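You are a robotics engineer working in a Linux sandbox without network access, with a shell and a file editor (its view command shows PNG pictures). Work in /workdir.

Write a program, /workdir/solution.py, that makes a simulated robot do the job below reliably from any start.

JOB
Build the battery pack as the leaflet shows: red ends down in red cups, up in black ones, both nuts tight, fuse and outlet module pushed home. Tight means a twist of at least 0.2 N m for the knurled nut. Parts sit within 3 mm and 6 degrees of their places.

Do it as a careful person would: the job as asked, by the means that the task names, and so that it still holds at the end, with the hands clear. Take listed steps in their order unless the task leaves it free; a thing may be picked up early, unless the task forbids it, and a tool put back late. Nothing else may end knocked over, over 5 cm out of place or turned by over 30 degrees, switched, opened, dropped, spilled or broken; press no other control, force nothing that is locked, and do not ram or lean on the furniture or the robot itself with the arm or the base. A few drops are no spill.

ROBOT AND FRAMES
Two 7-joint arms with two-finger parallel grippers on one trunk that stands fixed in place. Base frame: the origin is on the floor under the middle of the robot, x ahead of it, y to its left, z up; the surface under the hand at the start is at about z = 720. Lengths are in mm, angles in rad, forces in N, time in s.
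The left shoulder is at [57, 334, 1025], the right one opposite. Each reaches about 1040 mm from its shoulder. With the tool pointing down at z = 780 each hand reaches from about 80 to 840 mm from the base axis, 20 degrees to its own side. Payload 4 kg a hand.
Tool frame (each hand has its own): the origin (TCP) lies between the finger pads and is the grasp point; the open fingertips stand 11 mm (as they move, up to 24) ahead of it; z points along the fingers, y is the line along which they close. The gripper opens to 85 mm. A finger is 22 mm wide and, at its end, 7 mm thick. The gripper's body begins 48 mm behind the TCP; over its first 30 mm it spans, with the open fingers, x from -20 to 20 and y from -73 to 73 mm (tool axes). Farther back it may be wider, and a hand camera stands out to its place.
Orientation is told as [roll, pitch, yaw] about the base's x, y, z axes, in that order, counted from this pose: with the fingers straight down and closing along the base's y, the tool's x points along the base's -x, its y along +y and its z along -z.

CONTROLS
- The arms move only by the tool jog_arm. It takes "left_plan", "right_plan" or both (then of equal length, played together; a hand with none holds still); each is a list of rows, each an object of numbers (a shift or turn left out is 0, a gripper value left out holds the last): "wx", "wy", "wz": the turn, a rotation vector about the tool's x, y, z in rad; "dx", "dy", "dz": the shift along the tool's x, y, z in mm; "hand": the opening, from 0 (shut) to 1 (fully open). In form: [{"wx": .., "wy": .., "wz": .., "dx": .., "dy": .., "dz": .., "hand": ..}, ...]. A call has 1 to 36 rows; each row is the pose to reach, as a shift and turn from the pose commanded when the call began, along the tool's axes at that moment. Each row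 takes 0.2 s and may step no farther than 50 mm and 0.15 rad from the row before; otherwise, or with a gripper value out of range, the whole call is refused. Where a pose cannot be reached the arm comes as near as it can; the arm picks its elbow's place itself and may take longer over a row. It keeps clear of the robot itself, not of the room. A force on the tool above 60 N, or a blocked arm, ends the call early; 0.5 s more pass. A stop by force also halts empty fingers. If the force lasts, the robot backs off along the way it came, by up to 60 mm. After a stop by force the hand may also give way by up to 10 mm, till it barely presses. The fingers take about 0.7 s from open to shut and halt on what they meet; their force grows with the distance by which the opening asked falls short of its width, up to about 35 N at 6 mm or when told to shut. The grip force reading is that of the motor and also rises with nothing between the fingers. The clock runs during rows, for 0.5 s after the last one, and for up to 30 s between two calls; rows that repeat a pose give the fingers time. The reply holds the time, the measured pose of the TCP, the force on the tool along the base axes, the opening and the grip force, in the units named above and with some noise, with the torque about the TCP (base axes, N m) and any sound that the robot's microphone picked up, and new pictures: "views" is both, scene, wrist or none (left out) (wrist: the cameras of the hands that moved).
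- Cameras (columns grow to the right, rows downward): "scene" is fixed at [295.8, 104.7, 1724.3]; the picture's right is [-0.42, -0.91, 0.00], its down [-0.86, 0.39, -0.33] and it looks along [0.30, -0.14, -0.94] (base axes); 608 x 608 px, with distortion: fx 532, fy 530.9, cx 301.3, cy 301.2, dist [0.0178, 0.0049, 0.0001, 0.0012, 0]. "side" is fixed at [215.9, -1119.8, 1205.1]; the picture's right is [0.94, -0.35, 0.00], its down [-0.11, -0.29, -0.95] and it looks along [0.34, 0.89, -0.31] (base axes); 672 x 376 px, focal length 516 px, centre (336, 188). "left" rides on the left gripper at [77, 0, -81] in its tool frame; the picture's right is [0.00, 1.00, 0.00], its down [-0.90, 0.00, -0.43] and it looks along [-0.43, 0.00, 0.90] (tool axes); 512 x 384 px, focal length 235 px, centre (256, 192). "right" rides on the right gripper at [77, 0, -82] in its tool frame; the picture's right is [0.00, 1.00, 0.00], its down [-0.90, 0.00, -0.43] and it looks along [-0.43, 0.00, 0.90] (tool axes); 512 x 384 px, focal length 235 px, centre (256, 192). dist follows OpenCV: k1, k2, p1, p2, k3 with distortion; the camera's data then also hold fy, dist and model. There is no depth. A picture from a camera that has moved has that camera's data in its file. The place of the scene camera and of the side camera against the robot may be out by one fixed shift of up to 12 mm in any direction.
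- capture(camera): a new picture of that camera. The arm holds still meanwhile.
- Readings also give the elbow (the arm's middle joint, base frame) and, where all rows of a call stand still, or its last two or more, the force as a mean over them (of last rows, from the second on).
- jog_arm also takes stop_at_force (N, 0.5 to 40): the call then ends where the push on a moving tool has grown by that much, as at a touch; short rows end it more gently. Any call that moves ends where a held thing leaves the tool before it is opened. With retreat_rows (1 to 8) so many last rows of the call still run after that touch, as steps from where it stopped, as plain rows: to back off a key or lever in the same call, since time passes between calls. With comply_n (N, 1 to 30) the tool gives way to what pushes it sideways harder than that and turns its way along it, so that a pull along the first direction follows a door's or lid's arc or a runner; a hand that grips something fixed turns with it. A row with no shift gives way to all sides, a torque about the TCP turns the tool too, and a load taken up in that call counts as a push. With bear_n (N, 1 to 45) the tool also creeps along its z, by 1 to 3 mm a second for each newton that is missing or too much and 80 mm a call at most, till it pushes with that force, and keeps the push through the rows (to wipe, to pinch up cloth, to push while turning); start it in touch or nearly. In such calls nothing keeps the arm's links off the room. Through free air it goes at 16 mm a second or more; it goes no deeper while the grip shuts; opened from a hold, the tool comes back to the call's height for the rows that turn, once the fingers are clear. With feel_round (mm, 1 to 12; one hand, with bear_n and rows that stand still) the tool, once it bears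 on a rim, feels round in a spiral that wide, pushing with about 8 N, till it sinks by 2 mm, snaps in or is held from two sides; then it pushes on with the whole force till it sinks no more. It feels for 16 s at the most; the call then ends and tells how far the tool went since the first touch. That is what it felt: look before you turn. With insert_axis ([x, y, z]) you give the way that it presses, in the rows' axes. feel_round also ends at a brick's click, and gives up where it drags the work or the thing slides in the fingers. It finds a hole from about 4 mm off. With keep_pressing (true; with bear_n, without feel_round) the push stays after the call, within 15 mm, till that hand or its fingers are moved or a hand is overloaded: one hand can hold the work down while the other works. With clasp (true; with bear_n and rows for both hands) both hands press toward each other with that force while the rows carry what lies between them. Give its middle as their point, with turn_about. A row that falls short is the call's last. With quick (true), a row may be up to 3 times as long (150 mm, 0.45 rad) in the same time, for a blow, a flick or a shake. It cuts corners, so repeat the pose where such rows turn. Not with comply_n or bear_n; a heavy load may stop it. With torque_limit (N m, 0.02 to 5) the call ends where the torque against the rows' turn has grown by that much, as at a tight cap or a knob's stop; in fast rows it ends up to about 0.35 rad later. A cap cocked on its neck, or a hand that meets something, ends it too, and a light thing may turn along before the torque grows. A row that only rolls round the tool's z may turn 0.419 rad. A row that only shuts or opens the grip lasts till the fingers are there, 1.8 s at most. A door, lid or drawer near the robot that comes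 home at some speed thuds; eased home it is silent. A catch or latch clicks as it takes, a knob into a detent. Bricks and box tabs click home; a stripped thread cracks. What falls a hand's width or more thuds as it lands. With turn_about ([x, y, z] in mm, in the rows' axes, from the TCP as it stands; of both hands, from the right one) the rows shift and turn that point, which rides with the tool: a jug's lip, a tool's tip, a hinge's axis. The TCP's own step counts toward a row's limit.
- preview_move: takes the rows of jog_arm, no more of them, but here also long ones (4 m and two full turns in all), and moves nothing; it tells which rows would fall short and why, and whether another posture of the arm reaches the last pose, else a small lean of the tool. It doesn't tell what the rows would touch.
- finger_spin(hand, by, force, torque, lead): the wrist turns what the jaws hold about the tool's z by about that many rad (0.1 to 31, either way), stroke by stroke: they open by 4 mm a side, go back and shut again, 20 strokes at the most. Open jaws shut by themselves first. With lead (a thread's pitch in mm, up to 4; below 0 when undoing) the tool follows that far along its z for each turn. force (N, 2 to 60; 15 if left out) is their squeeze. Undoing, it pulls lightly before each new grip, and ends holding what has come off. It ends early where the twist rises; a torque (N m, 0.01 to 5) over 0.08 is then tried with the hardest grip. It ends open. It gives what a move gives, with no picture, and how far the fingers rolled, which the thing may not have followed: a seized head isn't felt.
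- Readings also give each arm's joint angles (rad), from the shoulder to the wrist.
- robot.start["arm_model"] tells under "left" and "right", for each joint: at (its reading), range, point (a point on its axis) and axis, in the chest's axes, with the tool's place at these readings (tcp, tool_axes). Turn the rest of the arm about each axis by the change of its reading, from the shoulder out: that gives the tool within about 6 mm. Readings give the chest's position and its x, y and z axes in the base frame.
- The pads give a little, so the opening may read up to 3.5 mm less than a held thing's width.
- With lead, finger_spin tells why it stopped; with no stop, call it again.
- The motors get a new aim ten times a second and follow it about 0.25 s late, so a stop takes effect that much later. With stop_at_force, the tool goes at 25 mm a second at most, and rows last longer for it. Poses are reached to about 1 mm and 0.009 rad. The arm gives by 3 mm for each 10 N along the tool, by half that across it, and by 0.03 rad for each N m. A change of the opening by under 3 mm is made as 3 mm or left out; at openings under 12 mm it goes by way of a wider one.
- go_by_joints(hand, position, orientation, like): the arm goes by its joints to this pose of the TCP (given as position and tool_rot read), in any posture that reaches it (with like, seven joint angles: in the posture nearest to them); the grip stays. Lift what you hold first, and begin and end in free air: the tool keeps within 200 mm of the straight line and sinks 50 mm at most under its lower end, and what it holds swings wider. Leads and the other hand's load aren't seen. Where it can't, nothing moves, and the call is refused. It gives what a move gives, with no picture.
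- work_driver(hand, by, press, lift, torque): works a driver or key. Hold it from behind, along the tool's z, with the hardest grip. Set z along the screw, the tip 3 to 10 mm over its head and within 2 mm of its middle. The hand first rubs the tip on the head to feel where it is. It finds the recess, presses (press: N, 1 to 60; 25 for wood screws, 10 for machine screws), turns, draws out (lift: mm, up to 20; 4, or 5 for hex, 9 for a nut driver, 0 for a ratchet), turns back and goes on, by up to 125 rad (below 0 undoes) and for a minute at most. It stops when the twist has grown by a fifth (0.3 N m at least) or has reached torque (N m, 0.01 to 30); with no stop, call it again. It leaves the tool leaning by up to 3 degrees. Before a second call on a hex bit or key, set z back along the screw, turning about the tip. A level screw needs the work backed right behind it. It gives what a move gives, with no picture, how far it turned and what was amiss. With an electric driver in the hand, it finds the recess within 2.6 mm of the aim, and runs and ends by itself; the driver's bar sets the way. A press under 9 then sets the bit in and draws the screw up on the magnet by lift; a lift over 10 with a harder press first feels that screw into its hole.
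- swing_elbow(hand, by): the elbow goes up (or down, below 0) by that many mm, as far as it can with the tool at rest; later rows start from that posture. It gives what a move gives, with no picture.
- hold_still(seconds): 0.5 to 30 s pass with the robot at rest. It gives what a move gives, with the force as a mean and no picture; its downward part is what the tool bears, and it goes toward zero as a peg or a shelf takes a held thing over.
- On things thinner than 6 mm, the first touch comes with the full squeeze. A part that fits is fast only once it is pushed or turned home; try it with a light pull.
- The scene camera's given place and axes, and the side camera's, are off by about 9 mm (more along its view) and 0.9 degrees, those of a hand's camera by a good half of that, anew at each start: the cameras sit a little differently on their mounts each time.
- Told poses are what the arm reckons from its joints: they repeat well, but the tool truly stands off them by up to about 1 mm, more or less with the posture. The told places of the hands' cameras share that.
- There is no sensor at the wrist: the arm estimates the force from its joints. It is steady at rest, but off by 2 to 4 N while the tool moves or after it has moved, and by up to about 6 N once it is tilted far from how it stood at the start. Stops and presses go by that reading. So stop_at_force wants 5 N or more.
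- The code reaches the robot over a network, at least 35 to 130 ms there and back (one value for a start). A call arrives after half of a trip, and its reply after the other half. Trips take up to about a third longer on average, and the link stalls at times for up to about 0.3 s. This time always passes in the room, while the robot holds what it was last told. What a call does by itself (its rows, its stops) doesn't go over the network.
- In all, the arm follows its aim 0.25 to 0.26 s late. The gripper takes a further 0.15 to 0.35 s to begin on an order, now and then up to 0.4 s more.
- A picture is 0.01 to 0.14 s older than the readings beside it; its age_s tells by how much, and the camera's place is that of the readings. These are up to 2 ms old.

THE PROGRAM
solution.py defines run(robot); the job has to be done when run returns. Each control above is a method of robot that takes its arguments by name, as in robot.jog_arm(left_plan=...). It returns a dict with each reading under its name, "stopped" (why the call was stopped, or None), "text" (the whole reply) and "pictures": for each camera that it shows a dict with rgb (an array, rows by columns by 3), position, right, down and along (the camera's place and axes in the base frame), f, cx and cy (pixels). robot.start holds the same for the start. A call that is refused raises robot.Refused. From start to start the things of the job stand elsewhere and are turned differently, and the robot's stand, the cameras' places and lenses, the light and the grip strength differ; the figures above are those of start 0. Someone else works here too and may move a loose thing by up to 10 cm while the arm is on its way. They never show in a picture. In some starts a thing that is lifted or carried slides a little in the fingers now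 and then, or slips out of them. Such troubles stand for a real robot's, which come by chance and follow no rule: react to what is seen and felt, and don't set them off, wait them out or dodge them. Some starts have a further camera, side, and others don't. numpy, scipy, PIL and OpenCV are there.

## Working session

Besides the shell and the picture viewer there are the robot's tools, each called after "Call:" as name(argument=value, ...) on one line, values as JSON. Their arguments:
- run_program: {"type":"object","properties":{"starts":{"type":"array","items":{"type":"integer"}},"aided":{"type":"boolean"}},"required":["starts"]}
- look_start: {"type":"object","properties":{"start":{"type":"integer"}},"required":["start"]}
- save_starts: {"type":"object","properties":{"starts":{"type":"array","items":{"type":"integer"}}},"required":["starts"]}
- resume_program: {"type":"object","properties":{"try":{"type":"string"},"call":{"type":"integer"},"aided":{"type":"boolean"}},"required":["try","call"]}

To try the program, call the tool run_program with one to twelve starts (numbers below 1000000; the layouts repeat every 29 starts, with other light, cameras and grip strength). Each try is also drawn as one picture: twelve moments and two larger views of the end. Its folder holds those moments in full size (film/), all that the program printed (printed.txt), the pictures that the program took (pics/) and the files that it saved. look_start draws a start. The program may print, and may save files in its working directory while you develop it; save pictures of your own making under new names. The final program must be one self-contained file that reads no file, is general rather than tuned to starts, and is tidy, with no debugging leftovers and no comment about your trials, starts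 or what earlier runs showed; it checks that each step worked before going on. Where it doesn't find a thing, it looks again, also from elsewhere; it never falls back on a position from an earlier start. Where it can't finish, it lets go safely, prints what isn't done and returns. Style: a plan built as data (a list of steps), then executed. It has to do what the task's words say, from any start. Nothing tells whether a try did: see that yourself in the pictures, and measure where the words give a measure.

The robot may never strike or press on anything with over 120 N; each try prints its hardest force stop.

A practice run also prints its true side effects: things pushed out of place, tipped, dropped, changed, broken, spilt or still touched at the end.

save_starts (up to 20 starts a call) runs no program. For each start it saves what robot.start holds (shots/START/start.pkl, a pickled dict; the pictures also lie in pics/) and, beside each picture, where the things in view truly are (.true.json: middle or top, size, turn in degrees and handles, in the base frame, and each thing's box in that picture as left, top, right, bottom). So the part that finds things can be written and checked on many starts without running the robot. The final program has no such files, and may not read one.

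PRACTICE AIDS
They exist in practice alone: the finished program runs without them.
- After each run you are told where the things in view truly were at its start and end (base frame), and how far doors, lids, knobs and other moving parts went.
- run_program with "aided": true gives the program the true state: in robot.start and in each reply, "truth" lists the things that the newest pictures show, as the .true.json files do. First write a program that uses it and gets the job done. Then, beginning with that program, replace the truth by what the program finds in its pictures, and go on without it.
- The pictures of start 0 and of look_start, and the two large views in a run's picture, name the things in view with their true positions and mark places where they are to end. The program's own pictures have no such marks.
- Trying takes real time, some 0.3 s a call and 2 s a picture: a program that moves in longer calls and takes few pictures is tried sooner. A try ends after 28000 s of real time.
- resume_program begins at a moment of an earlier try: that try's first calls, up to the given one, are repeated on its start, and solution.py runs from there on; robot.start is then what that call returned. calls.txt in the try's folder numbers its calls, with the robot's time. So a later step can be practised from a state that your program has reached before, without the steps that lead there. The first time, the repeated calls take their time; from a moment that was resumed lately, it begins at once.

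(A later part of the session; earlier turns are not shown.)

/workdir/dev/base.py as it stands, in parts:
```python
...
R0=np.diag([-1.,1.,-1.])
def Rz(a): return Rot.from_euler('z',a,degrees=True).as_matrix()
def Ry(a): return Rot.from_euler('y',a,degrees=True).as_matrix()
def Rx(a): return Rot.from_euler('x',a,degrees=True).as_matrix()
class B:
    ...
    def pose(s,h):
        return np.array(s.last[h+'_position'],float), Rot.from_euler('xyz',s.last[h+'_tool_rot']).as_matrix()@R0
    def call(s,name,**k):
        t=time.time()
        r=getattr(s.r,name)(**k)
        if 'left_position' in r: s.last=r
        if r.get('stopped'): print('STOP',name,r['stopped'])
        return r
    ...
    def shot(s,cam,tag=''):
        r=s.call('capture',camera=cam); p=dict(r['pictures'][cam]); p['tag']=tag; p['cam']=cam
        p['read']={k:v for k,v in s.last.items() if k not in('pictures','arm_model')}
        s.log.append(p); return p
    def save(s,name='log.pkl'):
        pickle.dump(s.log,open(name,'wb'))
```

View /workdir/v/a.png

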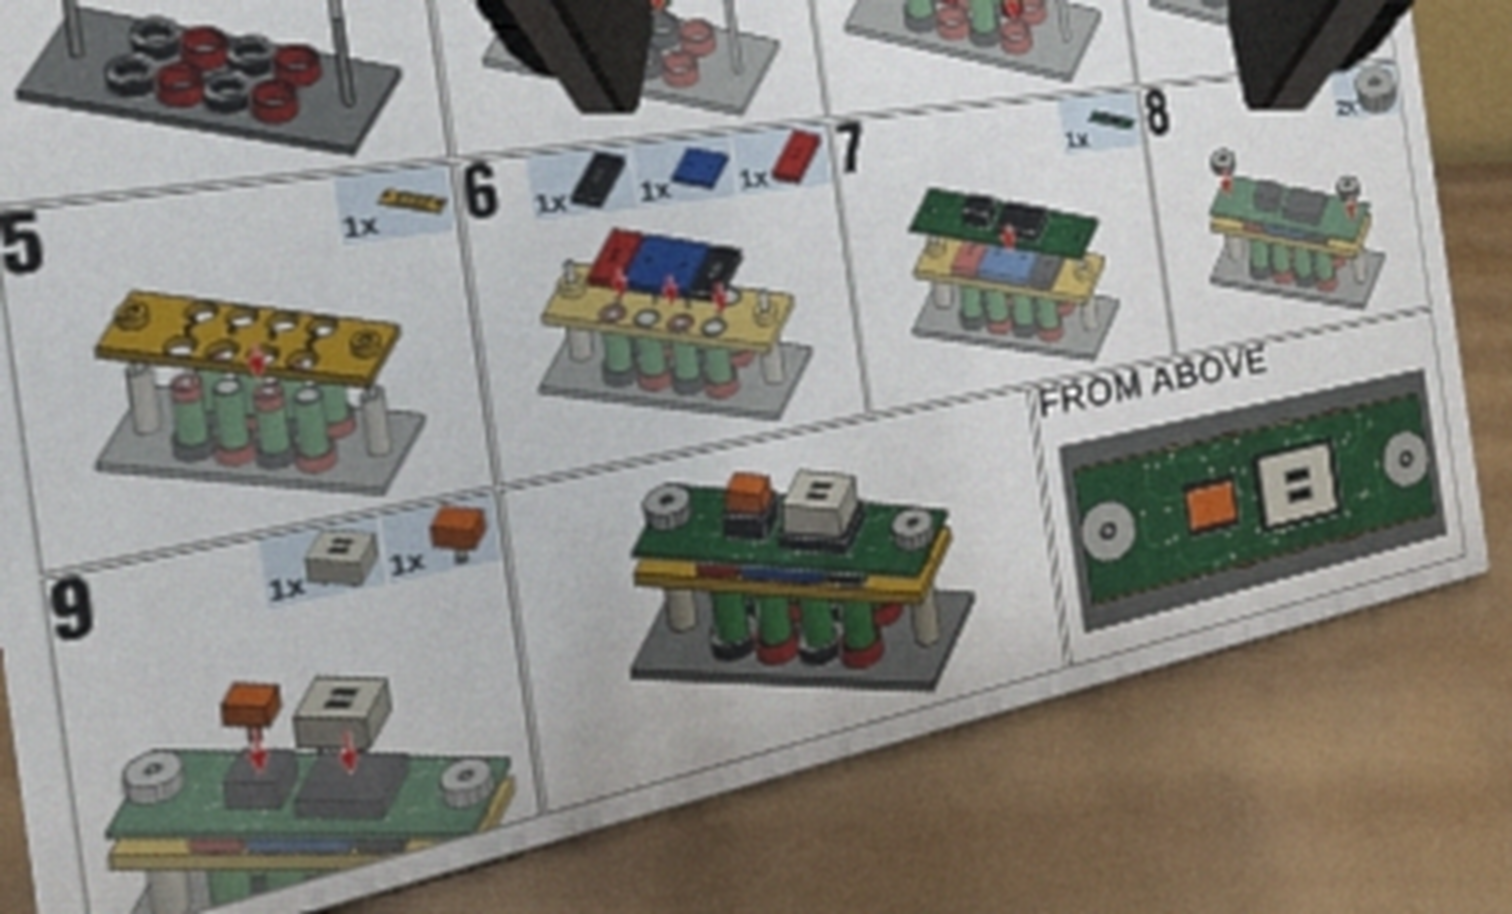

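View /workdir/v/b.png

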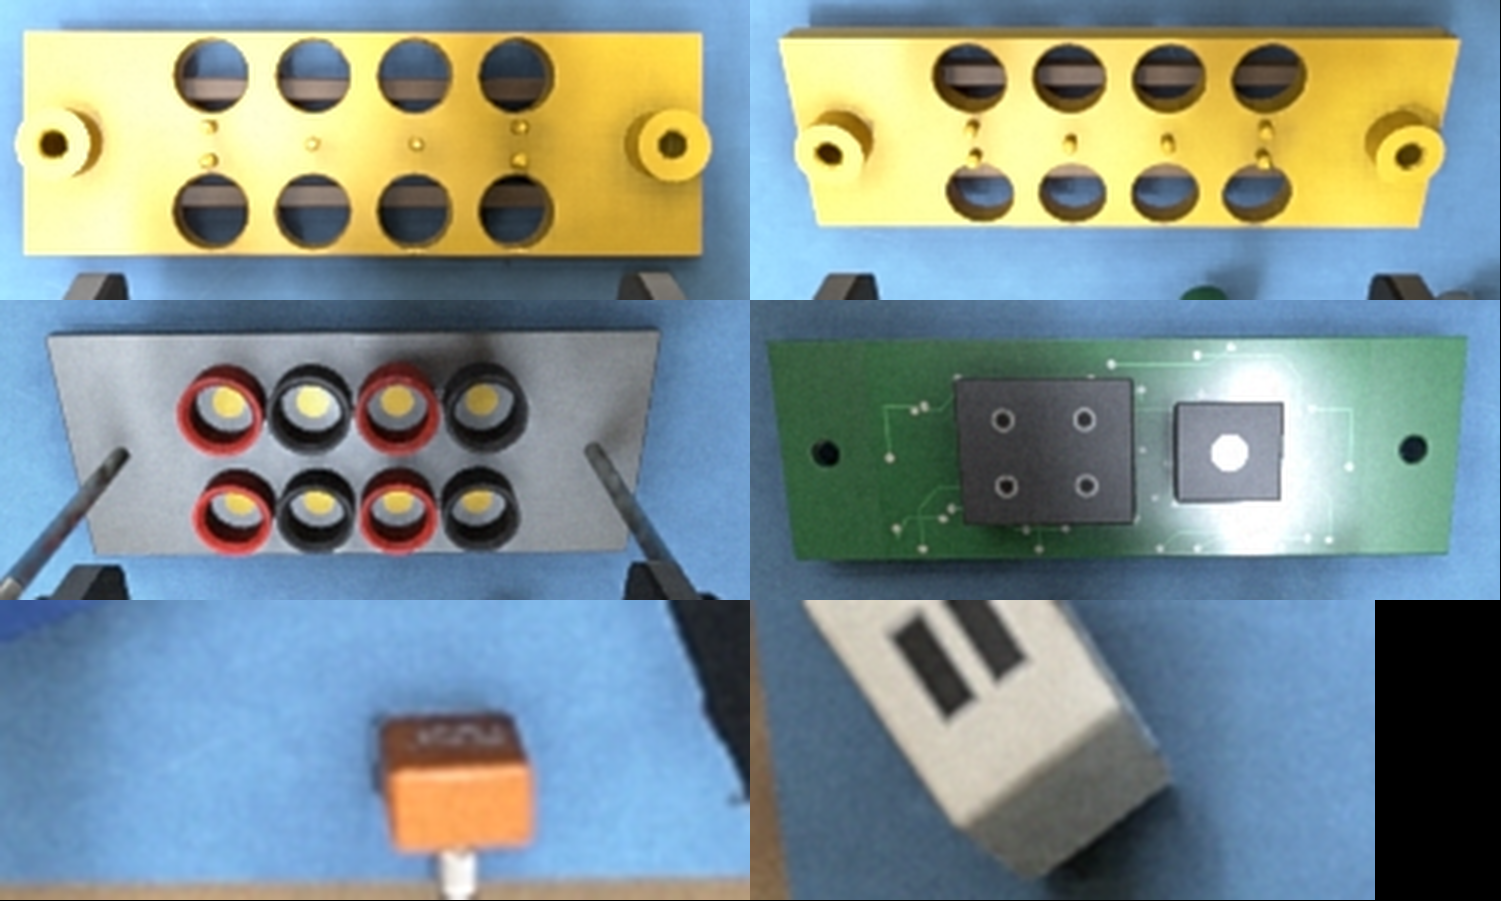

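```bash
cd /workdir; python3 - <<'E'
import pickle,numpy as np
np.set_printoptions(precision=3,suppress=True,linewidth=200)
for s in range(0,40,3):
    st=pickle.load(open(f'shots/{s}/start.pkl','rb'))
    print(s,[(c,p['rgb'].shape[:2],p['f'],p.get('model')) for c,p in st['pictures'].items()], st['chest position'], st['left_position'],st['left_tool_rot'],st['right_position'],st['right_tool_rot'])
print({(c,p.get('model'),p['f']if c in('left','right') else 0) for s in range(40) for c,p in pickle.load(open(f'shots/{s}/start.pkl','rb'))['pictures'].items()})
for s in range(0,40,4):
    st=pickle.load(open(f'shots/{s}/start.pkl','rb'))
    print(st['left_joint angles'],st['right_joint angles'],st['pictures']['scene']['position'])
E
cat > dev/kin.py <<'E'
import numpy as np
from scipy.spatial.transform import Rotation as Rot
def skew(a): return np.array([[0,-a[2],a[1]],[a[2],0,-a[0]],[-a[1],a[0],0]])
class Kin:
    def __init__(s,start,h):
        m=start['arm_model'][h]; C=np.array(start['chest axes']).T; o=np.array(start['chest position'])
        s.at=np.array(m['at']); s.lim=np.array(m['range']); s.pt=np.array(m['point'])@C.T+o
        s.ax=np.array(m['axis'])@C.T; s.ax/=np.linalg.norm(s.ax,axis=1)[:,None]
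        s.tcp=C@m['tcp']+o; s.R=Rot.from_matrix(C@np.array(m['tool_axes']).T).as_matrix()
        s.K=[skew(a) for a in s.ax]; s.K2=[k@k for k in s.K]
    def fk(s,q):
        R=np.eye(3); t=np.zeros(3); P=np.zeros((7,3)); A=np.zeros((7,3))
        for i,d in enumerate(q-s.at):
            P[i]=R@s.pt[i]+t; A[i]=R@s.ax[i]
            R=R@(np.eye(3)+np.sin(d)*s.K[i]+(1-np.cos(d))*s.K2[i]); t=P[i]-R@s.pt[i]
        return R@s.tcp+t,R@s.R,P,A
    def ik(s,p,R,q0,rest=None,it=80):
        q=np.array(q0,float); rest=q.copy() if rest is None else rest
        for k in range(it):
            t,Q,P,A=s.fk(q); e=np.r_[(p-t)/300,Rot.from_matrix(R@Q.T).as_rotvec()]
            J=np.vstack([np.cross(A,t-P).T/300,A.T]); Ji=J.T@np.linalg.inv(J@J.T+1e-3*np.eye(6))
            n=0.3*(rest-q)*(k<it-20); d=Ji@e+n-Ji@(J@n); d*=min(1,0.4/ (np.abs(d).max()+1e-9))
            q=np.clip(q+d,s.lim[:,0]+.05,s.lim[:,1]-.05)
            if np.abs(d).max()<1e-4: break
        return q,np.linalg.norm(e)*300
E
python3 - <<'E'
import sys,pickle; sys.path.insert(0,'/workdir/dev')
from kin import *; from base import *
np.set_printoptions(precision=2,suppress=True,linewidth=200)
st=pickle.load(open('/workdir/shots/0/start.pkl','rb'))
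for h,sg in(('left',1),('right',-1)):
    K=Kin(st,h); print(h,K.fk(np.zeros(7))[2].tolist().__repr__()[:0],K.fk(np.zeros(7))[2].round(0).tolist(),K.fk(np.zeros(7))[0])
    for yaw in(-150,-90,0,90):
        print(yaw,K.ik(np.array([720,-30,800.]),Rz(yaw)@R0,[0,.6,0,1.2,0,1.3,1.57]))
    print('hand over',K.ik(np.array([600,30*sg,900.]),Rx(-90*sg)@R0,[0,.6,0,1.2,0,1.3,1.57]))
E
```

```text
0 [('scene', (608, 608), 532.0, 'radial'), ('right', (384, 512), 235.1, None), ('left', (384, 512), 235.1, None), ('side', (376, 672), 516.5, None)] [0.1, 0.0, 1024.6] [465.7, 280.4, 1018.7] [-0.002, -0.002, 0.0] [498.3, -215.9, 1033.8] [0.0, -0.002, 0.002]
3 [('scene', (608, 608), 578.0, 'radial'), ('right', (384, 512), 235.1, None), ('left', (384, 512), 235.1, None), ('side', (376, 672), 516.5, None)] [0.1, 0.1, 1025.0] [532.6, 107.5, 990.2] [0.0, 0.0, 0.0] [527.5, -339.0, 1003.9] [0.004, -0.001, -0.004]
6 [('scene', (608, 608), 589.1, 'radial'), ('right', (384, 512), 235.1, None), ('left', (384, 512), 235.1, None), ('side', (376, 672), 516.5, None)] [0.0, -0.2, 1024.9] [443.2, 119.3, 1055.6] [0.0, 0.0, -0.003] [542.9, -354.0, 988.6] [0.0, -0.002, 0.0]
9 [('scene', (608, 608), 745.8, 'radial'), ('right', (384, 512), 235.1, None), ('left', (384, 512), 235.1, None), ('side', (376, 672), 516.5, None)] [-0.0, -0.2, 1024.8] [521.9, 152.0, 1017.1] [0.0, 0.0, 0.0] [524.7, -343.8, 985.6] [0.0, -0.002, 0.0]
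12 [('scene', (608, 608), 563.6, 'radial'), ('right', (384, 512), 235.1, None), ('left', (384, 512), 235.1, None), ('side', (376, 672), 461.4, None)] [0.0, -0.0, 1024.8] [540.1, 317.9, 974.9] [0.0, -0.002, -0.002] [512.9, -179.1, 1041.1] [0.0, 0.0, -0.002]
15 [('scene', (608, 608), 533.9, 'radial'), ('right', (384, 512), 235.1, None), ('left', (384, 512), 235.1, None), ('side', (376, 672), 451.5, None)] [0.1, 0.0, 1024.8] [477.8, 257.9, 1027.5] [0.001, 0.0, -0.002] [526.8, -133.0, 1000.8] [-0.002, -0.002, -0.002]
18 [('scene', (608, 608), 498.2, 'radial'), ('right', (384, 512), 235.1, None), ('left', (384, 512), 235.1, None), ('side', (376, 672), 516.5, None)] [-0.1, -0.1, 1024.7] [489.3, 236.2, 1040.3] [0.0, 0.0, -0.002] [512.1, -183.9, 1034.6] [0.0, 0.0, -0.002]
21 [('scene', (608, 608), 595.8, 'radial'), ('right', (384, 512), 235.1, None), ('left', (384, 512), 235.1, None), ('side', (376, 672), 453.3, None)] [-0.1, 0.0, 1024.9] [500.8, 210.2, 1012.3] [0.0, 0.0, 0.0] [501.1, -211.7, 1042.9] [0.0, -0.002, -0.002]
24 [('scene', (608, 608), 615.9, 'radial'), ('right', (384, 512), 235.1, None), ('left', (384, 512), 235.1, None), ('side', (376, 672), 514.1, None)] [-0.2, 0.1, 1024.9] [499.8, 302.3, 1005.3] [0.002, -0.002, -0.003] [515.3, -172.7, 1030.3] [0.0, 0.0, -0.002]
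27 [('scene', (608, 608), 619.4, 'radial'), ('right', (384, 512), 235.1, None), ('left', (384, 512), 235.1, None), ('side', (376, 672), 512.4, None)] [0.2, 0.1, 1024.9] [431.7, 159.4, 1074.3] [0.0, 0.0, 0.0] [501.2, -310.9, 994.3] [0.0, 0.0, -0.001]
30 [('scene', (608, 608), 536.0, 'radial'), ('right', (384, 512), 235.1, None), ('left', (384, 512), 235.1, None), ('side', (376, 672), 516.5, None)] [0.1, 0.1, 1024.8] [558.7, 284.1, 973.3] [0.0, -0.002, -0.002] [494.9, -223.9, 977.2] [0.0, 0.0, 0.0]
33 [('scene', (608, 608), 812.4, 'radial'), ('right', (384, 512), 235.1, None), ('left', (384, 512), 235.1, None), ('side', (376, 672), 516.5, None)] [0.1, -0.2, 1024.9] [503.0, 206.9, 1020.0] [0.0, -0.002, 0.0] [549.1, -311.1, 999.0] [0.0, 0.0, -0.002]
36 [('scene', (608, 608), 555.9, 'radial'), ('right', (384, 512), 235.1, None), ('left', (384, 512), 235.1, None), ('side', (376, 672), 516.5, None)] [0.1, -0.2, 1024.8] [500.6, 212.3, 1042.9] [0.0, -0.002, 0.0] [449.4, -98.7, 1044.5] [0.0, 0.0, -0.002]
39 [('scene', (608, 608), 594.1, 'radial'), ('right', (384, 512), 235.1, None), ('left', (384, 512), 235.1, None), ('side', (376, 672), 516.5, None)] [0.1, 0.1, 1024.8] [504.7, 371.6, 1080.0] [0.0, -0.002, -0.002] [525.3, -137.4, 987.2] [0.002, 0.0, 0.0]
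{('left', None, 235.1), ('scene', 'radial', 0), ('right', None, 235.1), ('side', None, 0)}
[-0.609, 0.466, -1.086, 1.613, 0.424, 1.319, 2.604] [-0.384, 0.572, -1.089, 1.431, 0.506, 1.438, 2.442] [ 295.8  104.7 1724.3]
[0.077, 0.494, -0.464, 1.312, 0.218, 1.386, 2.608] [-0.588, 0.649, -1.351, 1.524, 0.635, 1.475, 2.361] [ 652.8 -392.6 1762. ]
[-0.579, 0.709, -1.255, 1.536, 0.681, 1.393, 2.414] [-0.169, 0.305, -0.778, 1.532, 0.216, 1.391, 2.517] [ 396.1   97.8 1771.3]
[-0.463, 0.595, -0.813, 1.468, 0.442, 1.267, 2.745] [-0.159, 0.536, -0.824, 1.326, 0.387, 1.442, 2.499] [ 743.2 -297.  1729.8]
[0.161, 0.618, -0.503, 1.309, 0.295, 1.286, 2.475] [-0.674, 0.686, -1.187, 1.452, 0.635, 1.424, 2.618] [ 553.4 -472.2 1728.6]
[0.007, 0.604, -0.747, 1.236, 0.4, 1.449, 2.433] [0.74, 0.478, 1.244, 1.585, -0.459, 1.408, -2.597] [ 550.9 -311.5 1746.3]
[-0.59, 0.553, -1.052, 1.539, 0.49, 1.333, 2.63] [-0.136, 0.548, -0.805, 1.339, 0.391, 1.414, 2.487] [ 389.3   90.  1756.2]
[-0.239, 0.442, -0.665, 1.581, 0.284, 1.216, 2.663] [-0.195, 0.571, -0.819, 1.487, 0.428, 1.267, 2.468] [ 510.4 -301.3 1708.4]
[0.236, 0.386, -0.438, 1.435, 0.164, 1.356, 2.463] [-0.408, 0.478, -0.929, 1.532, 0.389, 1.325, 2.58] [ 442.3 -330.4 1721. ]
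[-0.311, 0.515, -0.939, 1.401, 0.412, 1.429, 2.519] [0.188, 0.403, -0.522, 1.414, 0.201, 1.377, 2.426] [ 465.2  -24.7 1769.5]
left  [[60.0, 330.0, 896.0], [60.0, 335.0, 1025.0], [60.0, 342.0, 1235.0], [60.0, 335.0, 1445.0], [60.0, 329.0, 1654.0], [60.0, 329.0, 1760.0], [60.0, 329.0, 1927.0]] [  60.03  328.71 2069.23]
-150 (array([ 0.46,  1.63,  0.24,  0.08, -0.26,  1.99, -1.13]), np.float64(279.6769144250445))
-90 (array([ 0.45,  1.63,  0.26,  0.08, -0.29,  1.99, -2.19]), np.float64(280.2876624225754))
0 (array([ 0.48,  1.63,  0.14,  0.08, -0.15,  1.99,  2.59]), np.float64(278.1581585153728))
90 (array([ 0.47,  1.63,  0.18,  0.08, -0.2 ,  1.99,  0.99]), np.float64(278.5477028938521))
hand over (array([-0.59,  1.98, -1.74,  1.43,  0.53,  0.8 ,  3.  ]), np.float64(0.4022834162974324))
right  [[60.0, -330.0, 896.0], [60.0, -335.0, 1025.0], [60.0, -342.0, 1235.0], [60.0, -335.0, 1445.0], [60.0, -329.0, 1654.0], [60.0, -329.0, 1760.0], [60.0, -329.0, 1927.0]] [  59.68 -328.53 2069.25]
-150 (array([ 0.44,  1.33,  0.11,  0.28, -0.1 ,  1.53,  0.12]), np.float64(1.138876104081561))
-90 (array([ 0.43,  1.34,  0.03,  0.28, -0.03,  1.53,  1.15]), np.float64(1.0927347816084905))
0 (array([ 0.42,  1.34, -0.08,  0.27,  0.08,  1.53,  2.7 ]), np.float64(1.1448108447416925))
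90 (array([ 0.46,  1.33,  0.26,  0.29, -0.26,  1.53, -1.95]), np.float64(1.4244031242106117))
hand over (array([-0.59,  1.98, -1.74,  1.43,  0.53,  0.8 ,  3.  ]), np.float64(0.4052833158404744))
```

```bash
cd /workdir; cat > dev/kin2.py <<'E'
def mz(a):
    c,s,o,l=np.cos(a),np.sin(a),np.zeros_like(a),np.ones_like(a)
    return np.stack([c,-s,o,s,c,o,o,o,l],-1).reshape(np.shape(a)+(3,3))
def my(a):
    c,s,o,l=np.cos(a),np.sin(a),np.zeros_like(a),np.ones_like(a)
    return np.stack([c,o,s,o,l,o,-s,o,c],-1).reshape(np.shape(a)+(3,3))
def skew(a): return np.array([[0,-a[2],a[1]],[a[2],0,-a[0]],[-a[1],a[0],0]])
class Kin:
    def __init__(s,start,h):
        m=start['arm_model'][h]; C=np.array(start['chest axes']).T; o=np.array(start['chest position'])
        s.at=np.array(m['at']); s.lim=np.array(m['range']); s.pt=np.array(m['point'])@C.T+o
        s.ax=np.array(m['axis'])@C.T; s.ax/=np.linalg.norm(s.ax,axis=1)[:,None]
        s.tcp=C@m['tcp']+o; s.R=Rot.from_matrix(C@np.array(m['tool_axes']).T).as_matrix()
        s.K=[skew(a) for a in s.ax]; s.K2=[k@k for k in s.K]
        t,s.Rz,P,A=s.fk(np.zeros(7))
        s.sg=np.sign(A.sum(1)); s.S=np.r_[P[0,:2],P[1,2]]; s.L=np.diff([P[1,2],P[3,2],P[5,2],t[2]])
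    def fk(s,q):
        R=np.eye(3); t=np.zeros(3); P=np.zeros((7,3)); A=np.zeros((7,3))
        for i,d in enumerate(q-s.at):
            P[i]=R@s.pt[i]+t; A[i]=R@s.ax[i]
            R=R@(np.eye(3)+np.sin(d)*s.K[i]+(1-np.cos(d))*s.K2[i]); t=P[i]-R@s.pt[i]
        return R@s.tcp+t,R@s.R,P,A
    def stretch(s,p,R): return np.linalg.norm(p-s.L[2]*R[:,2]-s.S)
    def ik(s,p,R,near=None):
        w=p-s.L[2]*R[:,2]-s.S; d=np.linalg.norm(w); a,b=s.L[:2]
        if d>a+b-3: return None
        sw=np.radians(np.arange(-70,71,10.)); u=w/d; up=np.array([0,0,1.])-u[2]*u; up/=np.linalg.norm(up); sd=np.cross(u,up)
        k=(a*a-b*b+d*d)/(2*d); E=k*u+np.sqrt(a*a-k*k)*(np.cos(sw)[:,None]*up+np.sin(sw)[:,None]*sd)
        a1=np.arctan2(E[:,1],E[:,0]); a2=np.arccos(E[:,2]/a); M=mz(a1)@my(a2)
        f=np.einsum('nji,nj->ni',M,w-E); a3=np.arctan2(f[:,1],f[:,0]); a4=np.arccos(np.clip(f[:,2]/b,-1,1))
        N=(M@mz(a3)@my(a4)).transpose(0,2,1)@R@s.Rz.T
        a5=np.arctan2(N[:,1,2],N[:,0,2]); a6=np.arccos(np.clip(N[:,2,2],-1,1)); a7=np.arctan2(N[:,2,1],-N[:,2,0])
        q=np.stack([a1,a2,a3,a4,a5,a6,a7],1); q=np.vstack([q,q*[1,1,1,1,1,-1,1]+[0,0,0,0,np.pi,0,np.pi]]); sw=np.r_[sw,sw]
        q=(q*s.sg+np.pi)%(2*np.pi)-np.pi
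        mg=np.minimum(q-s.lim[:,0],s.lim[:,1]-q); mg[:,3]=1; mg=mg.min(1)
        c=sw**2+8*np.maximum(0.4-mg,0)+1e3*(mg<0.06)+.3*q[:,4]**2
        if near is not None: c=c+0.3*np.abs(q-near).max(1)
        i=c.argmin()
        return q[i] if c[i]<1e3 else None
def gj(b,K,h,p,R):
    q=K[h].ik(np.array(p,float),R,np.array(b.last[h+'_joint angles']))
    if q is None: print('NO IK',h,np.round(p),K[h].stretch(np.array(p,float),R)); return None
    t0=b.last['clock']; q0=np.array(b.last[h+'_joint angles'])
    try: r=b.call('go_by_joints',hand=h,position=[float(x) for x in p],orientation=Rot.from_matrix(R@R0.T).as_euler('xyz').tolist(),like=q.tolist())
    except b.r.Refused as e: print('REFUSED',e); return None
    t,Q=b.pose(h)
    print(h,'gj',np.round(p),'err',np.round(t-p,1),np.round(np.degrees(Rot.from_matrix(Q@R.T).as_rotvec()),2),'q',q.round(2),'dq',np.round(r[h+'_joint angles']-q,2),'move %.1f dt %.1f'%(np.abs(q-q0).max(),r['clock']-t0))
    return r
def tool(head,tilt,flip=False):
    # tool leaning by tilt, pointing toward heading head; camera behind (or ahead with flip)
    return Rz(head)@Ry(-tilt)@R0@(Rz(180) if flip else np.eye(3))
def lookpose(target,dist,R):
    c=np.array(target)-dist*(R@np.array([-0.43,0,0.9])); return c-R@np.array([77,0,-81.])
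E
cat > dev/e2.py <<'E'
def run(robot):
    np.set_printoptions(suppress=True,linewidth=200)
    b=B(robot); t=time.time(); K={h:Kin(robot.start,h) for h in('left','right')}
    T=robot.start['truth']; T=T['things'] if isinstance(T,dict) else T
    print(len(T),[x['name'] for x in T])
    yb=[x for x in T if x['name']=='cell holder'][0]['centre'][1]-120
    def look(h,target,dist,head,tilt,flip,tag):
        R=tool(head,tilt,flip); r=gj(b,K,h,lookpose(target,dist,R),R)
        if r: b.shot(h,tag)
        return r
    r=gj(b,K,'left',[450,450,1000],R0); print(r['text'])
    for h,s in(('right',1),('left',-1)):
        for head,tilt,flip,d in((20*s,10,0,260),(20*s,30,1,260),(80*s,20,0,250),(80*s,45,1,250),(-40*s,20,0,260),(10*s,35,0,220)):
            look(h,[720,yb,770],d,head,tilt,flip,'base')
        if h=='right':
            look(h,[670,yb-270,760],180,0,20,1,'board'); look(h,[670,yb-270,760],200,70,25,0,'board'); look(h,[670,yb-270,760],200,0,35,0,'board')
            look(h,[600,yb-270,740],330,0,20,1,'over')
            gj(b,K,'right',[450,-450,1000],R0)
    look('left',[550,yb+120,750],210,0,30,0,'holder'); look('left',[550,yb+120,750],220,-90,20,0,'holder'); look('left',[550,yb+120,750],200,0,20,1,'holder')
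    look('left',[700,yb+280,750],330,0,20,1,'over')
    b.shot('scene','scene')
    b.save(); print(time.time()-t)
E
cat dev/base.py dev/kin2.py dev/e2.py > solution.py
```

```text
(no output)
```

Call:
run_program(starts=[1,10,21,6], aided=true)

```text
start 1: the program ran to its end; ended at 123 s after 41 calls; force stops 0; side effects: none; picture: runs/004_start1/film.png
truly, at the start (base frame, mm): lithium cell middle [540.0, 287.0, 764.0], turned -154.0 degrees; lithium cell middle [768.0, 280.0, 764.0], turned 167.0 degrees; lithium cell middle [822.0, 269.0, 764.0], turned 157.0 degrees; lithium cell middle [822.0, 64.0, 764.0], turned -80.0 degrees; lithium cell middle [607.0, 123.0, 764.0], turned 90.0 degrees; lithium cell middle [815.0, 110.0, 764.0], turned -86.0 degrees; lithium cell middle [499.0, 267.0, 764.0], turned 44.0 degrees; lithium cell middle [597.0, -136.0, 764.0], turned 113.0 degrees; spacer sleeve middle [676.0, 164.0, 760.0], turned 78.0 degrees; spacer sleeve middle [642.0, 240.0, 760.0], turned 2.0 degrees; cell holder middle [550.0, 40.0, 750.0], turned -90.0 degrees; red link middle [612.0, -193.0, 737.0], turned -83.0 degrees; blue link middle [754.0, -286.0, 737.0], turned -101.0 degrees; black link middle [762.0, -375.0, 737.0], turned -62.0 degrees; protection board middle [670.0, -350.0, 752.0], turned -90.0 degrees; knurled nut middle [531.0, -314.0, 739.0], turned 153.0 degrees
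truly, at the end (base frame, mm): lithium cell middle [540.0, 287.0, 764.0], turned -154.0 degrees; lithium cell middle [768.0, 280.0, 764.0], turned 167.0 degrees; lithium cell middle [822.0, 269.0, 764.0], turned 157.0 degrees; lithium cell middle [822.0, 64.0, 764.0], turned -80.0 degrees; lithium cell middle [607.0, 123.0, 764.0], turned 90.0 degrees; lithium cell middle [815.0, 110.0, 764.0], turned -86.0 degrees; lithium cell middle [499.0, 267.0, 764.0], turned 45.0 degrees; lithium cell middle [597.0, -136.0, 764.0], turned 113.0 degrees; spacer sleeve middle [676.0, 164.0, 760.0], turned 78.0 degrees; spacer sleeve middle [642.0, 240.0, 760.0], turned 2.0 degrees; cell holder middle [550.0, 40.0, 750.0], turned -90.0 degrees; red link middle [612.0, -193.0, 737.0], turned -83.0 degrees; blue link middle [754.0, -286.0, 737.0], turned -101.0 degrees; black link middle [762.0, -375.0, 737.0], turned -62.0 degrees; protection board middle [670.0, -350.0, 752.0], turned -90.0 degrees; knurled nut middle [531.0, -314.0, 739.0], turned 153.0 degrees
 643. -350.  836.] err [ 0.3 -0.1 -0.2] [ 0.   -0.11  0.21] q [-0.04  0.67  0.    1.71 -0.04  0.41  0.07] dq [-0.01 -0.   -0.    0.   -0.01 -0.    0.01] move 1.7 dt 5.7
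right gj [ 653. -397.  846.] err [0.3 0.1 0.7] [-0.29  0.1   0.02] q [-0.33  0.86  0.    1.3  -0.51  1.04 -1.31] dq [ 0.01 -0.    0.03 -0.   -0.01  0.01  0.01] move 1.4 dt 5.0
right gj [ 606. -350.  836.] err [-0.1  0.2 -0.4] [ 0.28 -0.07  0.08] q [-0.27  0.61 -0.3   2.11 -0.64 -0.21 -2.4 ] dq [-0.03  0.02 -0.03 -0.01 -0.03 -0.01  0.04] move 1.3 dt 4.5
right gj [ 587. -350.  965.] err [ 0.1 -0.3  0.5] [ 0.   -0.11  0.02] q [-0.34  0.39 -0.41  1.74  0.24  0.7  -0.17] dq [-0.    0.01  0.   -0.01  0.   -0.    0.  ] move 2.2 dt 7.3
right gj [ 450 -450 1000] err [-0.4  0.1 -0.3] [-0.17 -0.23  0.11] q [ 0.32  0.38  0.86  1.68 -0.3   1.23 -2.53] dq [ 0.01 -0.03 -0.01  0.03  0.03 -0.01 -0.01] move 2.4 dt 7.8
left gj [663. -59. 915.] err [-0.2 -0.2 -0.2] [-0.02  0.28 -0.02] q [ 0.38  1.07 -0.78  0.69  0.75  1.39  2.64] dq [ 0.02  0.02  0.02 -0.03 -0.01  0.    0.01] move 1.5 dt 4.8
left gj [676. -64. 920.] err [-0.3 -0.1 -0.1] [ 0.19 -0.21 -0.  ] q [ 0.75  0.8   0.24  1.23 -0.06  0.62 -0.24] dq [-0.01 -0.01 -0.03  0.01  0.04 -0.   -0.03] move 2.9 dt 9.2
left gj [706.  -3. 895.] err [-0.3 -0.  -0.7] [-0.09 -0.13 -0.  ] q [ 0.35  1.02  0.    0.73 -0.32  1.22 -2.01] dq [ 0.   -0.01  0.02  0.01 -0.02 -0.01  0.01] move 1.7 dt 6.0
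left gj [706.  -1. 893.] err [-0.1 -0.2 -0.3] [0.19 0.03 0.21] q [ 0.    0.99 -0.42  1.12 -0.53  0.83  1.52] dq [-0.01  0.02 -0.04 -0.01  0.05 -0.02 -0.03] move 3.5 dt 11.1
NO IK left [ 655. -135.  902.] 758.8961420838714
left gj [640. -66. 856.] err [ 0.3 -0.1  0.2] [-0.09  0.01 -0.04] q [0.87 0.83 0.24 1.46 0.41 0.37 2.21] dq [-0.02 -0.01 -0.04  0.    0.06  0.01 -0.04] move 0.9 dt 3.6
left gj [484.  40. 837.] err [0.  1.1 0.8] [-0.15 -0.02  0.03] q [1.22 0.66 0.58 2.01 0.17 0.18 2.16] dq [-0.01 -0.02 -0.01  0.02  0.08 -0.   -0.06] move 0.5 dt 2.3
left gj [550.  97. 854.] err [ 0.5  0.3 -0.3] [-0.11 -0.32 -0.18] q [ 0.25  0.69  0.    1.59 -0.47  0.83 -1.51] dq [ 0.   -0.    0.01  0.   -0.01 -0.    0.02] move 3.6 dt 11.3
left gj [525.  40. 846.] err [ 0.  -0.5  0.6] [ 0.22 -0.11  0.17] q [ 0.87  0.64  0.29  1.76  0.09  0.48 -0.74] dq [-0.01 -0.01 -0.01  0.01  0.03  0.   -0.03] move 0.8 dt 3.2
left gj [687. 200. 975.] err [ 0.4 -0.6  0.1] [0.11 0.   0.02] q [ 0.24  0.61  0.    1.3   0.11  0.9  -0.3 ] dq [ 0.01  0.    0.01 -0.   -0.01  0.    0.  ] move 0.6 dt 2.5
154.7618329524994

start 10: the program ran to its end; ended at 138 s after 43 calls; force stops 0; side effects: none; picture: runs/004_start10/film.png
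truly, at the start (base frame, mm): lithium cell middle [645.0, 351.0, 764.0], turned -141.0 degrees; lithium cell middle [871.0, 251.0, 729.0], turned -90.0 degrees; lithium cell middle [654.0, 158.0, 764.0], turned -119.0 degrees; lithium cell middle [802.0, -72.0, 764.0], turned -19.0 degrees; lithium cell middle [515.0, 392.0, 729.0], turned 179.0 degrees; lithium cell middle [518.0, 208.0, 764.0], turned -8.0 degrees; lithium cell middle [740.0, 339.0, 764.0], turned 72.0 degrees; lithium cell middle [636.0, 108.0, 764.0], turned -23.0 degrees; spacer sleeve middle [531.0, 307.0, 760.0], turned -95.0 degrees; spacer sleeve middle [754.0, 299.0, 760.0], turned 1.0 degrees; cell holder middle [550.0, 90.0, 750.0], turned -90.0 degrees; red link middle [578.0, -265.0, 737.0], turned 111.0 degrees; blue link middle [770.0, -270.0, 737.0], turned -90.0 degrees; black link middle [770.0, -340.0, 737.0], turned -90.0 degrees; protection board middle [670.0, -300.0, 752.0], turned -90.0 degrees; knurled nut middle [607.0, -119.0, 739.0], turned 1.0 degrees
truly, at the end (base frame, mm): lithium cell middle [645.0, 351.0, 764.0], turned -141.0 degrees; lithium cell middle [871.0, 251.0, 729.0], turned -90.0 degrees; lithium cell middle [654.0, 158.0, 764.0], turned -119.0 degrees; lithium cell middle [802.0, -72.0, 764.0], turned -19.0 degrees; lithium cell middle [515.0, 392.0, 729.0], turned 179.0 degrees; lithium cell middle [518.0, 208.0, 764.0], turned -8.0 degrees; lithium cell middle [740.0, 339.0, 764.0], turned 72.0 degrees; lithium cell middle [636.0, 108.0, 764.0], turned -23.0 degrees; spacer sleeve middle [531.0, 307.0, 760.0], turned -95.0 degrees; spacer sleeve middle [754.0, 299.0, 760.0], turned 1.0 degrees; cell holder middle [550.0, 90.0, 750.0], turned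 -90.0 degrees; red link middle [578.0, -265.0, 737.0], turned 111.0 degrees; blue link middle [770.0, -270.0, 737.0], turned -90.0 degrees; black link middle [770.0, -340.0, 737.0], turned -90.0 degrees; protection board middle [670.0, -300.0, 752.0], turned -90.0 degrees; knurled nut middle [607.0, -119.0, 739.0], turned 1.0 degrees
02  0.01 -0.04 -0.    0.04] move 2.1 dt 7.2
right gj [ 653. -347.  846.] err [-0.2 -0.4  0.3] [-0.05 -0.09  0.14] q [-0.25  0.83  0.    1.36 -0.53  0.98 -1.36] dq [ 0.01 -0.    0.03  0.   -0.02  0.01  0.02] move 1.7 dt 5.5
right gj [ 606. -300.  836.] err [-0.   0.4 -0. ] [0.19 0.22 0.02] q [-0.14  0.61 -0.3   2.11 -0.87 -0.27 -2.29] dq [-0.    0.01  0.01 -0.01  0.01  0.01 -0.01] move 1.3 dt 4.6
right gj [ 587. -300.  965.] err [0.4 0.  0.6] [-0.   -0.11 -0.21] q [-0.22  0.39 -0.41  1.74  0.3   0.71 -0.33] dq [ 0.02  0.01  0.02 -0.01 -0.01 -0.    0.01] move 2.0 dt 6.6
right gj [ 450 -450 1000] err [ 0.4 -0.2  0.1] [-0.11 -0.11  0.29] q [ 0.32  0.38  0.86  1.68 -0.3   1.23 -2.53] dq [ 0.02 -0.03  0.01  0.02  0.02 -0.   -0.  ] move 2.2 dt 7.3
left gj [663.  -9. 915.] err [ 0.2  0.2 -0. ] [ 0.14  0.04 -0.15] q [ 0.25  1.   -0.82  0.87  0.75  1.32  2.63] dq [ 0.02  0.01  0.05 -0.02 -0.04 -0.01  0.02] move 5.2 dt 15.7
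left gj [676. -14. 920.] err [ 0.5 -0.1  0.2] [ 0.03  0.09 -0.32] q [ 0.69  0.74  0.25  1.35 -0.13  0.55 -0.11] dq [-0.01 -0.01 -0.02  0.    0.02  0.   -0.  ] move 2.8 dt 8.8
left gj [706.  47. 895.] err [-0.2 -0.2  0.2] [ 0.04 -0.21 -0.02] q [ 0.28  0.97  0.    0.84 -0.34  1.19 -1.92] dq [ 0.01 -0.    0.02  0.   -0.02 -0.    0.01] move 1.8 dt 6.1
left gj [706.  49. 893.] err [-0.2 -0.2 -0.2] [0.   0.12 0.2 ] q [-0.09  0.98 -0.42  1.16 -0.54  0.87  1.6 ] dq [-0.01  0.02 -0.03 -0.01  0.04 -0.01 -0.02] move 3.5 dt 10.9
left gj [655. -85. 902.] err [-0.5 -0.4  0.5] [ 0.1  -0.29  0.07] q [0.75 1.19 0.   0.34 0.35 1.56 1.69] dq [ 0.   -0.    0.03  0.   -0.02 -0.    0.  ] move 0.9 dt 3.4
left gj [640. -16. 856.] err [ 0.3 -0.3  0.2] [ 0.12 -0.14  0.07] q [0.81 0.77 0.25 1.59 0.42 0.27 2.26] dq [-0.01 -0.01 -0.01  0.    0.04  0.01 -0.03] move 1.3 dt 4.7
left gj [484.  90. 837.] err [-0.2 -0.5  0.1] [-0.1  -0.02  0.06] q [ 1.17  0.62  0.61  2.13 -0.06  0.08  2.48] dq [-0.   -0.02 -0.    0.02  0.09 -0.   -0.08] move 0.5 dt 2.3
left gj [550. 147. 854.] err [-0.2  0.3 -0.4] [0.12 0.   0.22] q [ 0.16  0.67  0.    1.63 -0.47  0.84 -1.41] dq [ 0.01 -0.    0.02  0.   -0.01  0.    0.01] move 3.8 dt 11.8
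left gj [525.  90. 846.] err [ 0.  -0.2  0.1] [-0.   -0.23 -0.09] q [ 0.8   0.59  0.3   1.87  0.04  0.41 -0.61] dq [-0.02 -0.01 -0.02  0.01  0.04 -0.   -0.03] move 0.8 dt 3.3
left gj [687. 250. 975.] err [0.4 0.5 0.1] [ 0.16  0.29 -0.15] q [ 0.15  0.59  0.    1.34  0.07  0.87 -0.19] dq [ 0.01  0.    0.01 -0.01 -0.01  0.01  0.01] move 0.6 dt 2.5
166.54227137565613

start 21: the program ran to its end; ended at 120 s after 41 calls; force stops 0; side effects: none; picture: runs/004_start21/film.png
truly, at the start (base frame, mm): lithium cell middle [828.0, 234.0, 764.0], turned 122.0 degrees; lithium cell middle [579.0, 212.0, 764.0], turned -179.0 degrees; lithium cell middle [628.0, 158.0, 764.0], turned -107.0 degrees; lithium cell middle [863.0, -90.0, 732.0], turned 135.0 degrees; lithium cell middle [683.0, 218.0, 764.0], turned -47.0 degrees; lithium cell middle [749.0, 297.0, 764.0], turned -10.0 degrees; lithium cell middle [640.0, 324.0, 752.0], turned -100.0 degrees; lithium cell middle [646.0, -102.0, 764.0], turned -9.0 degrees; spacer sleeve middle [743.0, 145.0, 760.0], turned -178.0 degrees; spacer sleeve middle [612.0, 123.0, 760.0], turned -36.0 degrees; cell holder middle [550.0, 40.0, 750.0], turned -90.0 degrees; red link middle [789.0, -274.0, 737.0], turned 142.0 degrees; blue link middle [622.0, -188.0, 737.0], turned -79.0 degrees; black link middle [770.0, -390.0, 737.0], turned -90.0 degrees; protection board middle [670.0, -350.0, 752.0], turned -90.0 degrees; knurled nut middle [538.0, -129.0, 739.0], turned 60.0 degrees
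truly, at the end (base frame, mm): lithium cell middle [828.0, 234.0, 764.0], turned 122.0 degrees; lithium cell middle [579.0, 212.0, 764.0], turned -179.0 degrees; lithium cell middle [628.0, 158.0, 764.0], turned -107.0 degrees; lithium cell middle [863.0, -90.0, 732.0], turned 135.0 degrees; lithium cell middle [683.0, 218.0, 764.0], turned -47.0 degrees; lithium cell middle [749.0, 297.0, 764.0], turned -10.0 degrees; lithium cell middle [640.0, 324.0, 752.0], turned -100.0 degrees; lithium cell middle [646.0, -102.0, 764.0], turned -9.0 degrees; spacer sleeve middle [743.0, 145.0, 760.0], turned -178.0 degrees; spacer sleeve middle [612.0, 123.0, 760.0], turned -36.0 degrees; cell holder middle [550.0, 40.0, 750.0], turned -90.0 degrees; red link middle [789.0, -274.0, 737.0], turned 142.0 degrees; blue link middle [622.0, -188.0, 737.0], turned -79.0 degrees; black link middle [770.0, -390.0, 737.0], turned -90.0 degrees; protection board middle [670.0, -350.0, 752.0], turned -90.0 degrees; knurled nut middle [538.0, -129.0, 739.0], turned 60.0 degrees
 [ 643. -350.  836.] err [-0.2  0.1  0.4] [ 0.05  0.   -0.07] q [-0.04  0.67  0.    1.71 -0.04  0.41  0.07] dq [-0.01 -0.   -0.01 -0.    0.    0.    0.  ] move 1.7 dt 5.6
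right gj [ 653. -397.  846.] err [0.3 0.1 0.4] [-0.02  0.01  0.3 ] q [-0.33  0.86  0.    1.3  -0.51  1.04 -1.31] dq [ 0.01 -0.    0.02 -0.   -0.01  0.01  0.01] move 1.4 dt 4.8
right gj [ 606. -350.  836.] err [0.2 0.  0.5] [ 0.05 -0.12 -0.08] q [-0.27  0.61 -0.3   2.11 -0.64 -0.21 -2.4 ] dq [-0.02  0.01 -0.03 -0.01 -0.04 -0.01  0.05] move 1.3 dt 4.5
right gj [ 587. -350.  965.] err [-0.   0.3  0.2] [ 0.11  0.23 -0.22] q [-0.34  0.39 -0.41  1.74  0.24  0.7  -0.17] dq [-0.    0.01 -0.   -0.02  0.    0.01 -0.  ] move 2.2 dt 7.2
right gj [ 450 -450 1000] err [-0.4  0.  -0.2] [-0.11 -0.23 -0.17] q [ 0.32  0.38  0.86  1.68 -0.3   1.23 -2.53] dq [ 0.   -0.04 -0.01  0.03  0.03 -0.01 -0.02] move 2.4 dt 7.6
left gj [663. -59. 915.] err [ 0.3 -0.3  0.5] [-0.07 -0.19  0.  ] q [ 0.38  1.07 -0.78  0.69  0.75  1.39  2.64] dq [ 0.01  0.01  0.02 -0.02 -0.01 -0.01  0.01] move 1.5 dt 4.8
left gj [676. -64. 920.] err [0.2 0.  0.4] [ 0.09 -0.06 -0.03] q [ 0.75  0.8   0.24  1.23 -0.06  0.62 -0.24] dq [-0.01 -0.01 -0.02  0.    0.03  0.   -0.02] move 2.9 dt 9.1
left gj [706.  -3. 895.] err [ 0.3 -0.3 -0.3] [ 0.27  0.16 -0.25] q [ 0.35  1.02  0.    0.73 -0.32  1.22 -2.01] dq [ 0.01  0.01  0.03 -0.01 -0.03  0.01  0.01] move 1.8 dt 5.9
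left gj [706.  -1. 893.] err [-0.1  0.1  0.5] [ 0.08  0.01 -0.02] q [ 0.    0.99 -0.42  1.12 -0.52  0.83  1.53] dq [-0.    0.01 -0.01 -0.01  0.02 -0.   -0.01] move 3.5 dt 11.0
NO IK left [ 655. -135.  902.] 758.8354453575395
left gj [640. -66. 856.] err [ 0.1 -0.4 -0.3] [0.11 0.09 0.15] q [0.87 0.83 0.24 1.46 0.41 0.37 2.21] dq [-0.02 -0.01 -0.03 -0.    0.04  0.01 -0.03] move 0.9 dt 3.7
left gj [484.  40. 837.] err [-0.4  0.1  0.5] [ 0.1  -0.08 -0.06] q [1.22 0.66 0.58 2.01 0.17 0.18 2.16] dq [-0.01 -0.02 -0.01  0.02  0.08  0.   -0.07] move 0.5 dt 2.3
left gj [550.  97. 854.] err [-0.2  0.   0.2] [ 0.29  0.11 -0.22] q [ 0.25  0.69  0.    1.59 -0.47  0.83 -1.51] dq [ 0.01  0.    0.02 -0.   -0.01  0.01  0.01] move 3.6 dt 11.2
left gj [525.  40. 846.] err [ 0.  -0.4  0.6] [ 0.    0.   -0.21] q [ 0.87  0.64  0.29  1.76  0.09  0.48 -0.74] dq [-0.01 -0.01 -0.01  0.    0.02  0.   -0.01] move 0.8 dt 3.0
left gj [687. 200. 975.] err [0.2 0.5 0.3] [ 0.   -0.11  0.02] q [ 0.24  0.61  0.    1.3   0.11  0.9  -0.3 ] dq [ 0.    0.    0.01 -0.   -0.01 -0.    0.01] move 0.6 dt 2.4
151.22177577018738

start 6: the program ran to its end; ended at 126 s after 39 calls; force stops 0; side effects: none; picture: runs/004_start6/film.png
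truly, at the start (base frame, mm): lithium cell middle [862.0, 21.0, 735.0], turned 135.0 degrees; lithium cell middle [844.0, 117.0, 752.0], turned 7.0 degrees; lithium cell middle [655.0, 99.0, 764.0], turned -30.0 degrees; lithium cell middle [825.0, -168.0, 764.0], turned -58.0 degrees; lithium cell middle [542.0, 59.0, 764.0], turned 98.0 degrees; lithium cell middle [658.0, 178.0, 764.0], turned 118.0 degrees; lithium cell middle [585.0, 179.0, 764.0], turned -53.0 degrees; lithium cell middle [863.0, -205.0, 752.0], turned -171.0 degrees; spacer sleeve middle [541.0, 207.0, 760.0], turned 73.0 degrees; spacer sleeve middle [659.0, 33.0, 760.0], turned -8.0 degrees; cell holder middle [550.0, -60.0, 750.0], turned -90.0 degrees; red link middle [630.0, -270.0, 737.0], turned 42.0 degrees; blue link middle [770.0, -420.0, 737.0], turned -90.0 degrees; black link middle [590.0, -386.0, 737.0], turned 21.0 degrees; protection board middle [670.0, -450.0, 752.0], turned -90.0 degrees; knurled nut middle [550.0, -220.0, 739.0], turned -90.0 degrees
truly, at the end (base frame, mm): lithium cell middle [862.0, 21.0, 735.0], turned 135.0 degrees; lithium cell middle [844.0, 117.0, 752.0], turned 7.0 degrees; lithium cell middle [655.0, 99.0, 764.0], turned -30.0 degrees; lithium cell middle [825.0, -168.0, 764.0], turned -58.0 degrees; lithium cell middle [542.0, 59.0, 764.0], turned 98.0 degrees; lithium cell middle [658.0, 178.0, 764.0], turned 118.0 degrees; lithium cell middle [585.0, 179.0, 764.0], turned -53.0 degrees; lithium cell middle [863.0, -205.0, 752.0], turned -171.0 degrees; spacer sleeve middle [541.0, 207.0, 760.0], turned 73.0 degrees; spacer sleeve middle [659.0, 33.0, 760.0], turned -8.0 degrees; cell holder middle [550.0, -60.0, 750.0], turned -90.0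 degrees; red link middle [630.0, -270.0, 737.0], turned 42.0 degrees; blue link middle [770.0, -420.0, 737.0], turned -90.0 degrees; black link middle [590.0, -386.0, 737.0], turned 21.0 degrees; protection board middle [670.0, -450.0, 752.0], turned -90.0 degrees; knurled nut middle [550.0, -220.0, 739.0], turned -90.0 degrees
.09  0.01 -0.02] q [ 0.46  0.63  0.29  1.93  1.44 -0.12  1.56] dq [-0.02 -0.01 -0.02  0.01 -0.    0.01  0.01] move 1.2 dt 4.4
right gj [ 643. -450.  836.] err [ 0.2 -0.6 -0.4] [-0.16  0.    0.15] q [-0.41  0.71 -0.26  1.66  0.2   0.46  0.07] dq [ 0.    0.01  0.01 -0.01 -0.   -0.    0.01] move 1.5 dt 5.1
right gj [ 653. -497.  846.] err [0.7 0.2 0.9] [ 0.05 -0.13 -0.15] q [-0.49  0.95  0.    1.1  -0.47  1.2  -1.24] dq [-0. -0.  0.  0. -0.  0.  0.] move 1.3 dt 4.6
right gj [ 606. -450.  836.] err [-0.4 -0.1 -0. ] [0.09 0.16 0.18] q [-0.71  0.68 -0.56  2.05 -0.93 -0.18 -1.82] dq [-0.01  0.02 -0.   -0.02 -0.03  0.    0.04] move 1.4 dt 4.7
right gj [ 587. -450.  965.] err [0.2 0.1 0.2] [-0.11 -0.17 -0.06] q [-0.55  0.42 -0.38  1.69  0.12  0.72  0.14] dq [ 0.    0.01  0.01 -0.01 -0.   -0.    0.  ] move 1.9 dt 6.5
right gj [ 450 -450 1000] err [-0.1 -0.5  0. ] [-0.11 -0.11  0.11] q [ 0.32  0.38  0.86  1.68 -0.3   1.23 -2.53] dq [ 0.01 -0.03 -0.    0.02  0.02 -0.01 -0.01] move 2.7 dt 8.6
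NO IK left [ 663. -159.  915.] 751.1407229783396
left gj [ 676. -164.  920.] err [-0.4 -0.2 -0.5] [ 0.08  0.07 -0.17] q [ 0.75  0.95  0.    0.89  0.27  0.84 -0.54] dq [ 0.   -0.    0.02 -0.   -0.02 -0.    0.02] move 2.0 dt 6.5
left gj [ 706. -103.  895.] err [ 0.   0.1 -0.8] [ 0.12  0.02 -0.1 ] q [ 0.48  1.22  0.    0.3  -0.28  1.41 -2.21] dq [-0.    0.01  0.   -0.01 -0.    0.01  0.  ] move 1.7 dt 5.6
left gj [ 706. -101.  893.] err [0.2 0.2 0.5] [0.03 0.29 0.1 ] q [ 0.18  1.05 -0.4   0.98 -0.47  0.79  1.35] dq [ 0.    0.01 -0.01 -0.02  0.02  0.01 -0.01] move 3.6 dt 11.1
NO IK left [ 655. -235.  902.] 831.8716576952409
left gj [ 640. -166.  856.] err [0.2 0.3 0.3] [-0.11 -0.1  -0.09] q [0.95 0.97 0.21 1.14 0.37 0.6  2.18] dq [-0.02 -0.01 -0.04  0.01  0.05  0.   -0.03] move 0.8 dt 3.3
left gj [484. -60. 837.] err [ 0.3 -0.1  0.3] [-0.1   0.09 -0.34] q [1.29 0.76 0.51 1.74 0.2  0.4  2.01] dq [-0.   -0.02 -0.    0.01  0.01 -0.    0.01] move 0.6 dt 2.4
left gj [550.  -3. 854.] err [ 0.2  0.4 -0.5] [0.12 0.11 0.18] q [ 0.43  0.75  0.    1.46 -0.43  0.83 -1.73] dq [ 0.01 -0.    0.03  0.   -0.02  0.01  0.01] move 3.7 dt 11.4
left gj [525. -60. 846.] err [-0.3  0.2  0.4] [-0.16 -0.11  0.03] q [ 0.97  0.76  0.25  1.51  0.13  0.66 -0.91] dq [ 0.   -0.01  0.01  0.01 -0.01 -0.    0.01] move 0.8 dt 3.2
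left gj [687. 100. 975.] err [-0.1 -0.1  0.3] [-0.11 -0.11  0.05] q [ 0.42  0.69  0.    1.16  0.17  0.98 -0.49] dq [-0.   -0.    0.   -0.   -0.01 -0.    0.  ] move 0.6 dt 2.2
151.59289002418518
```

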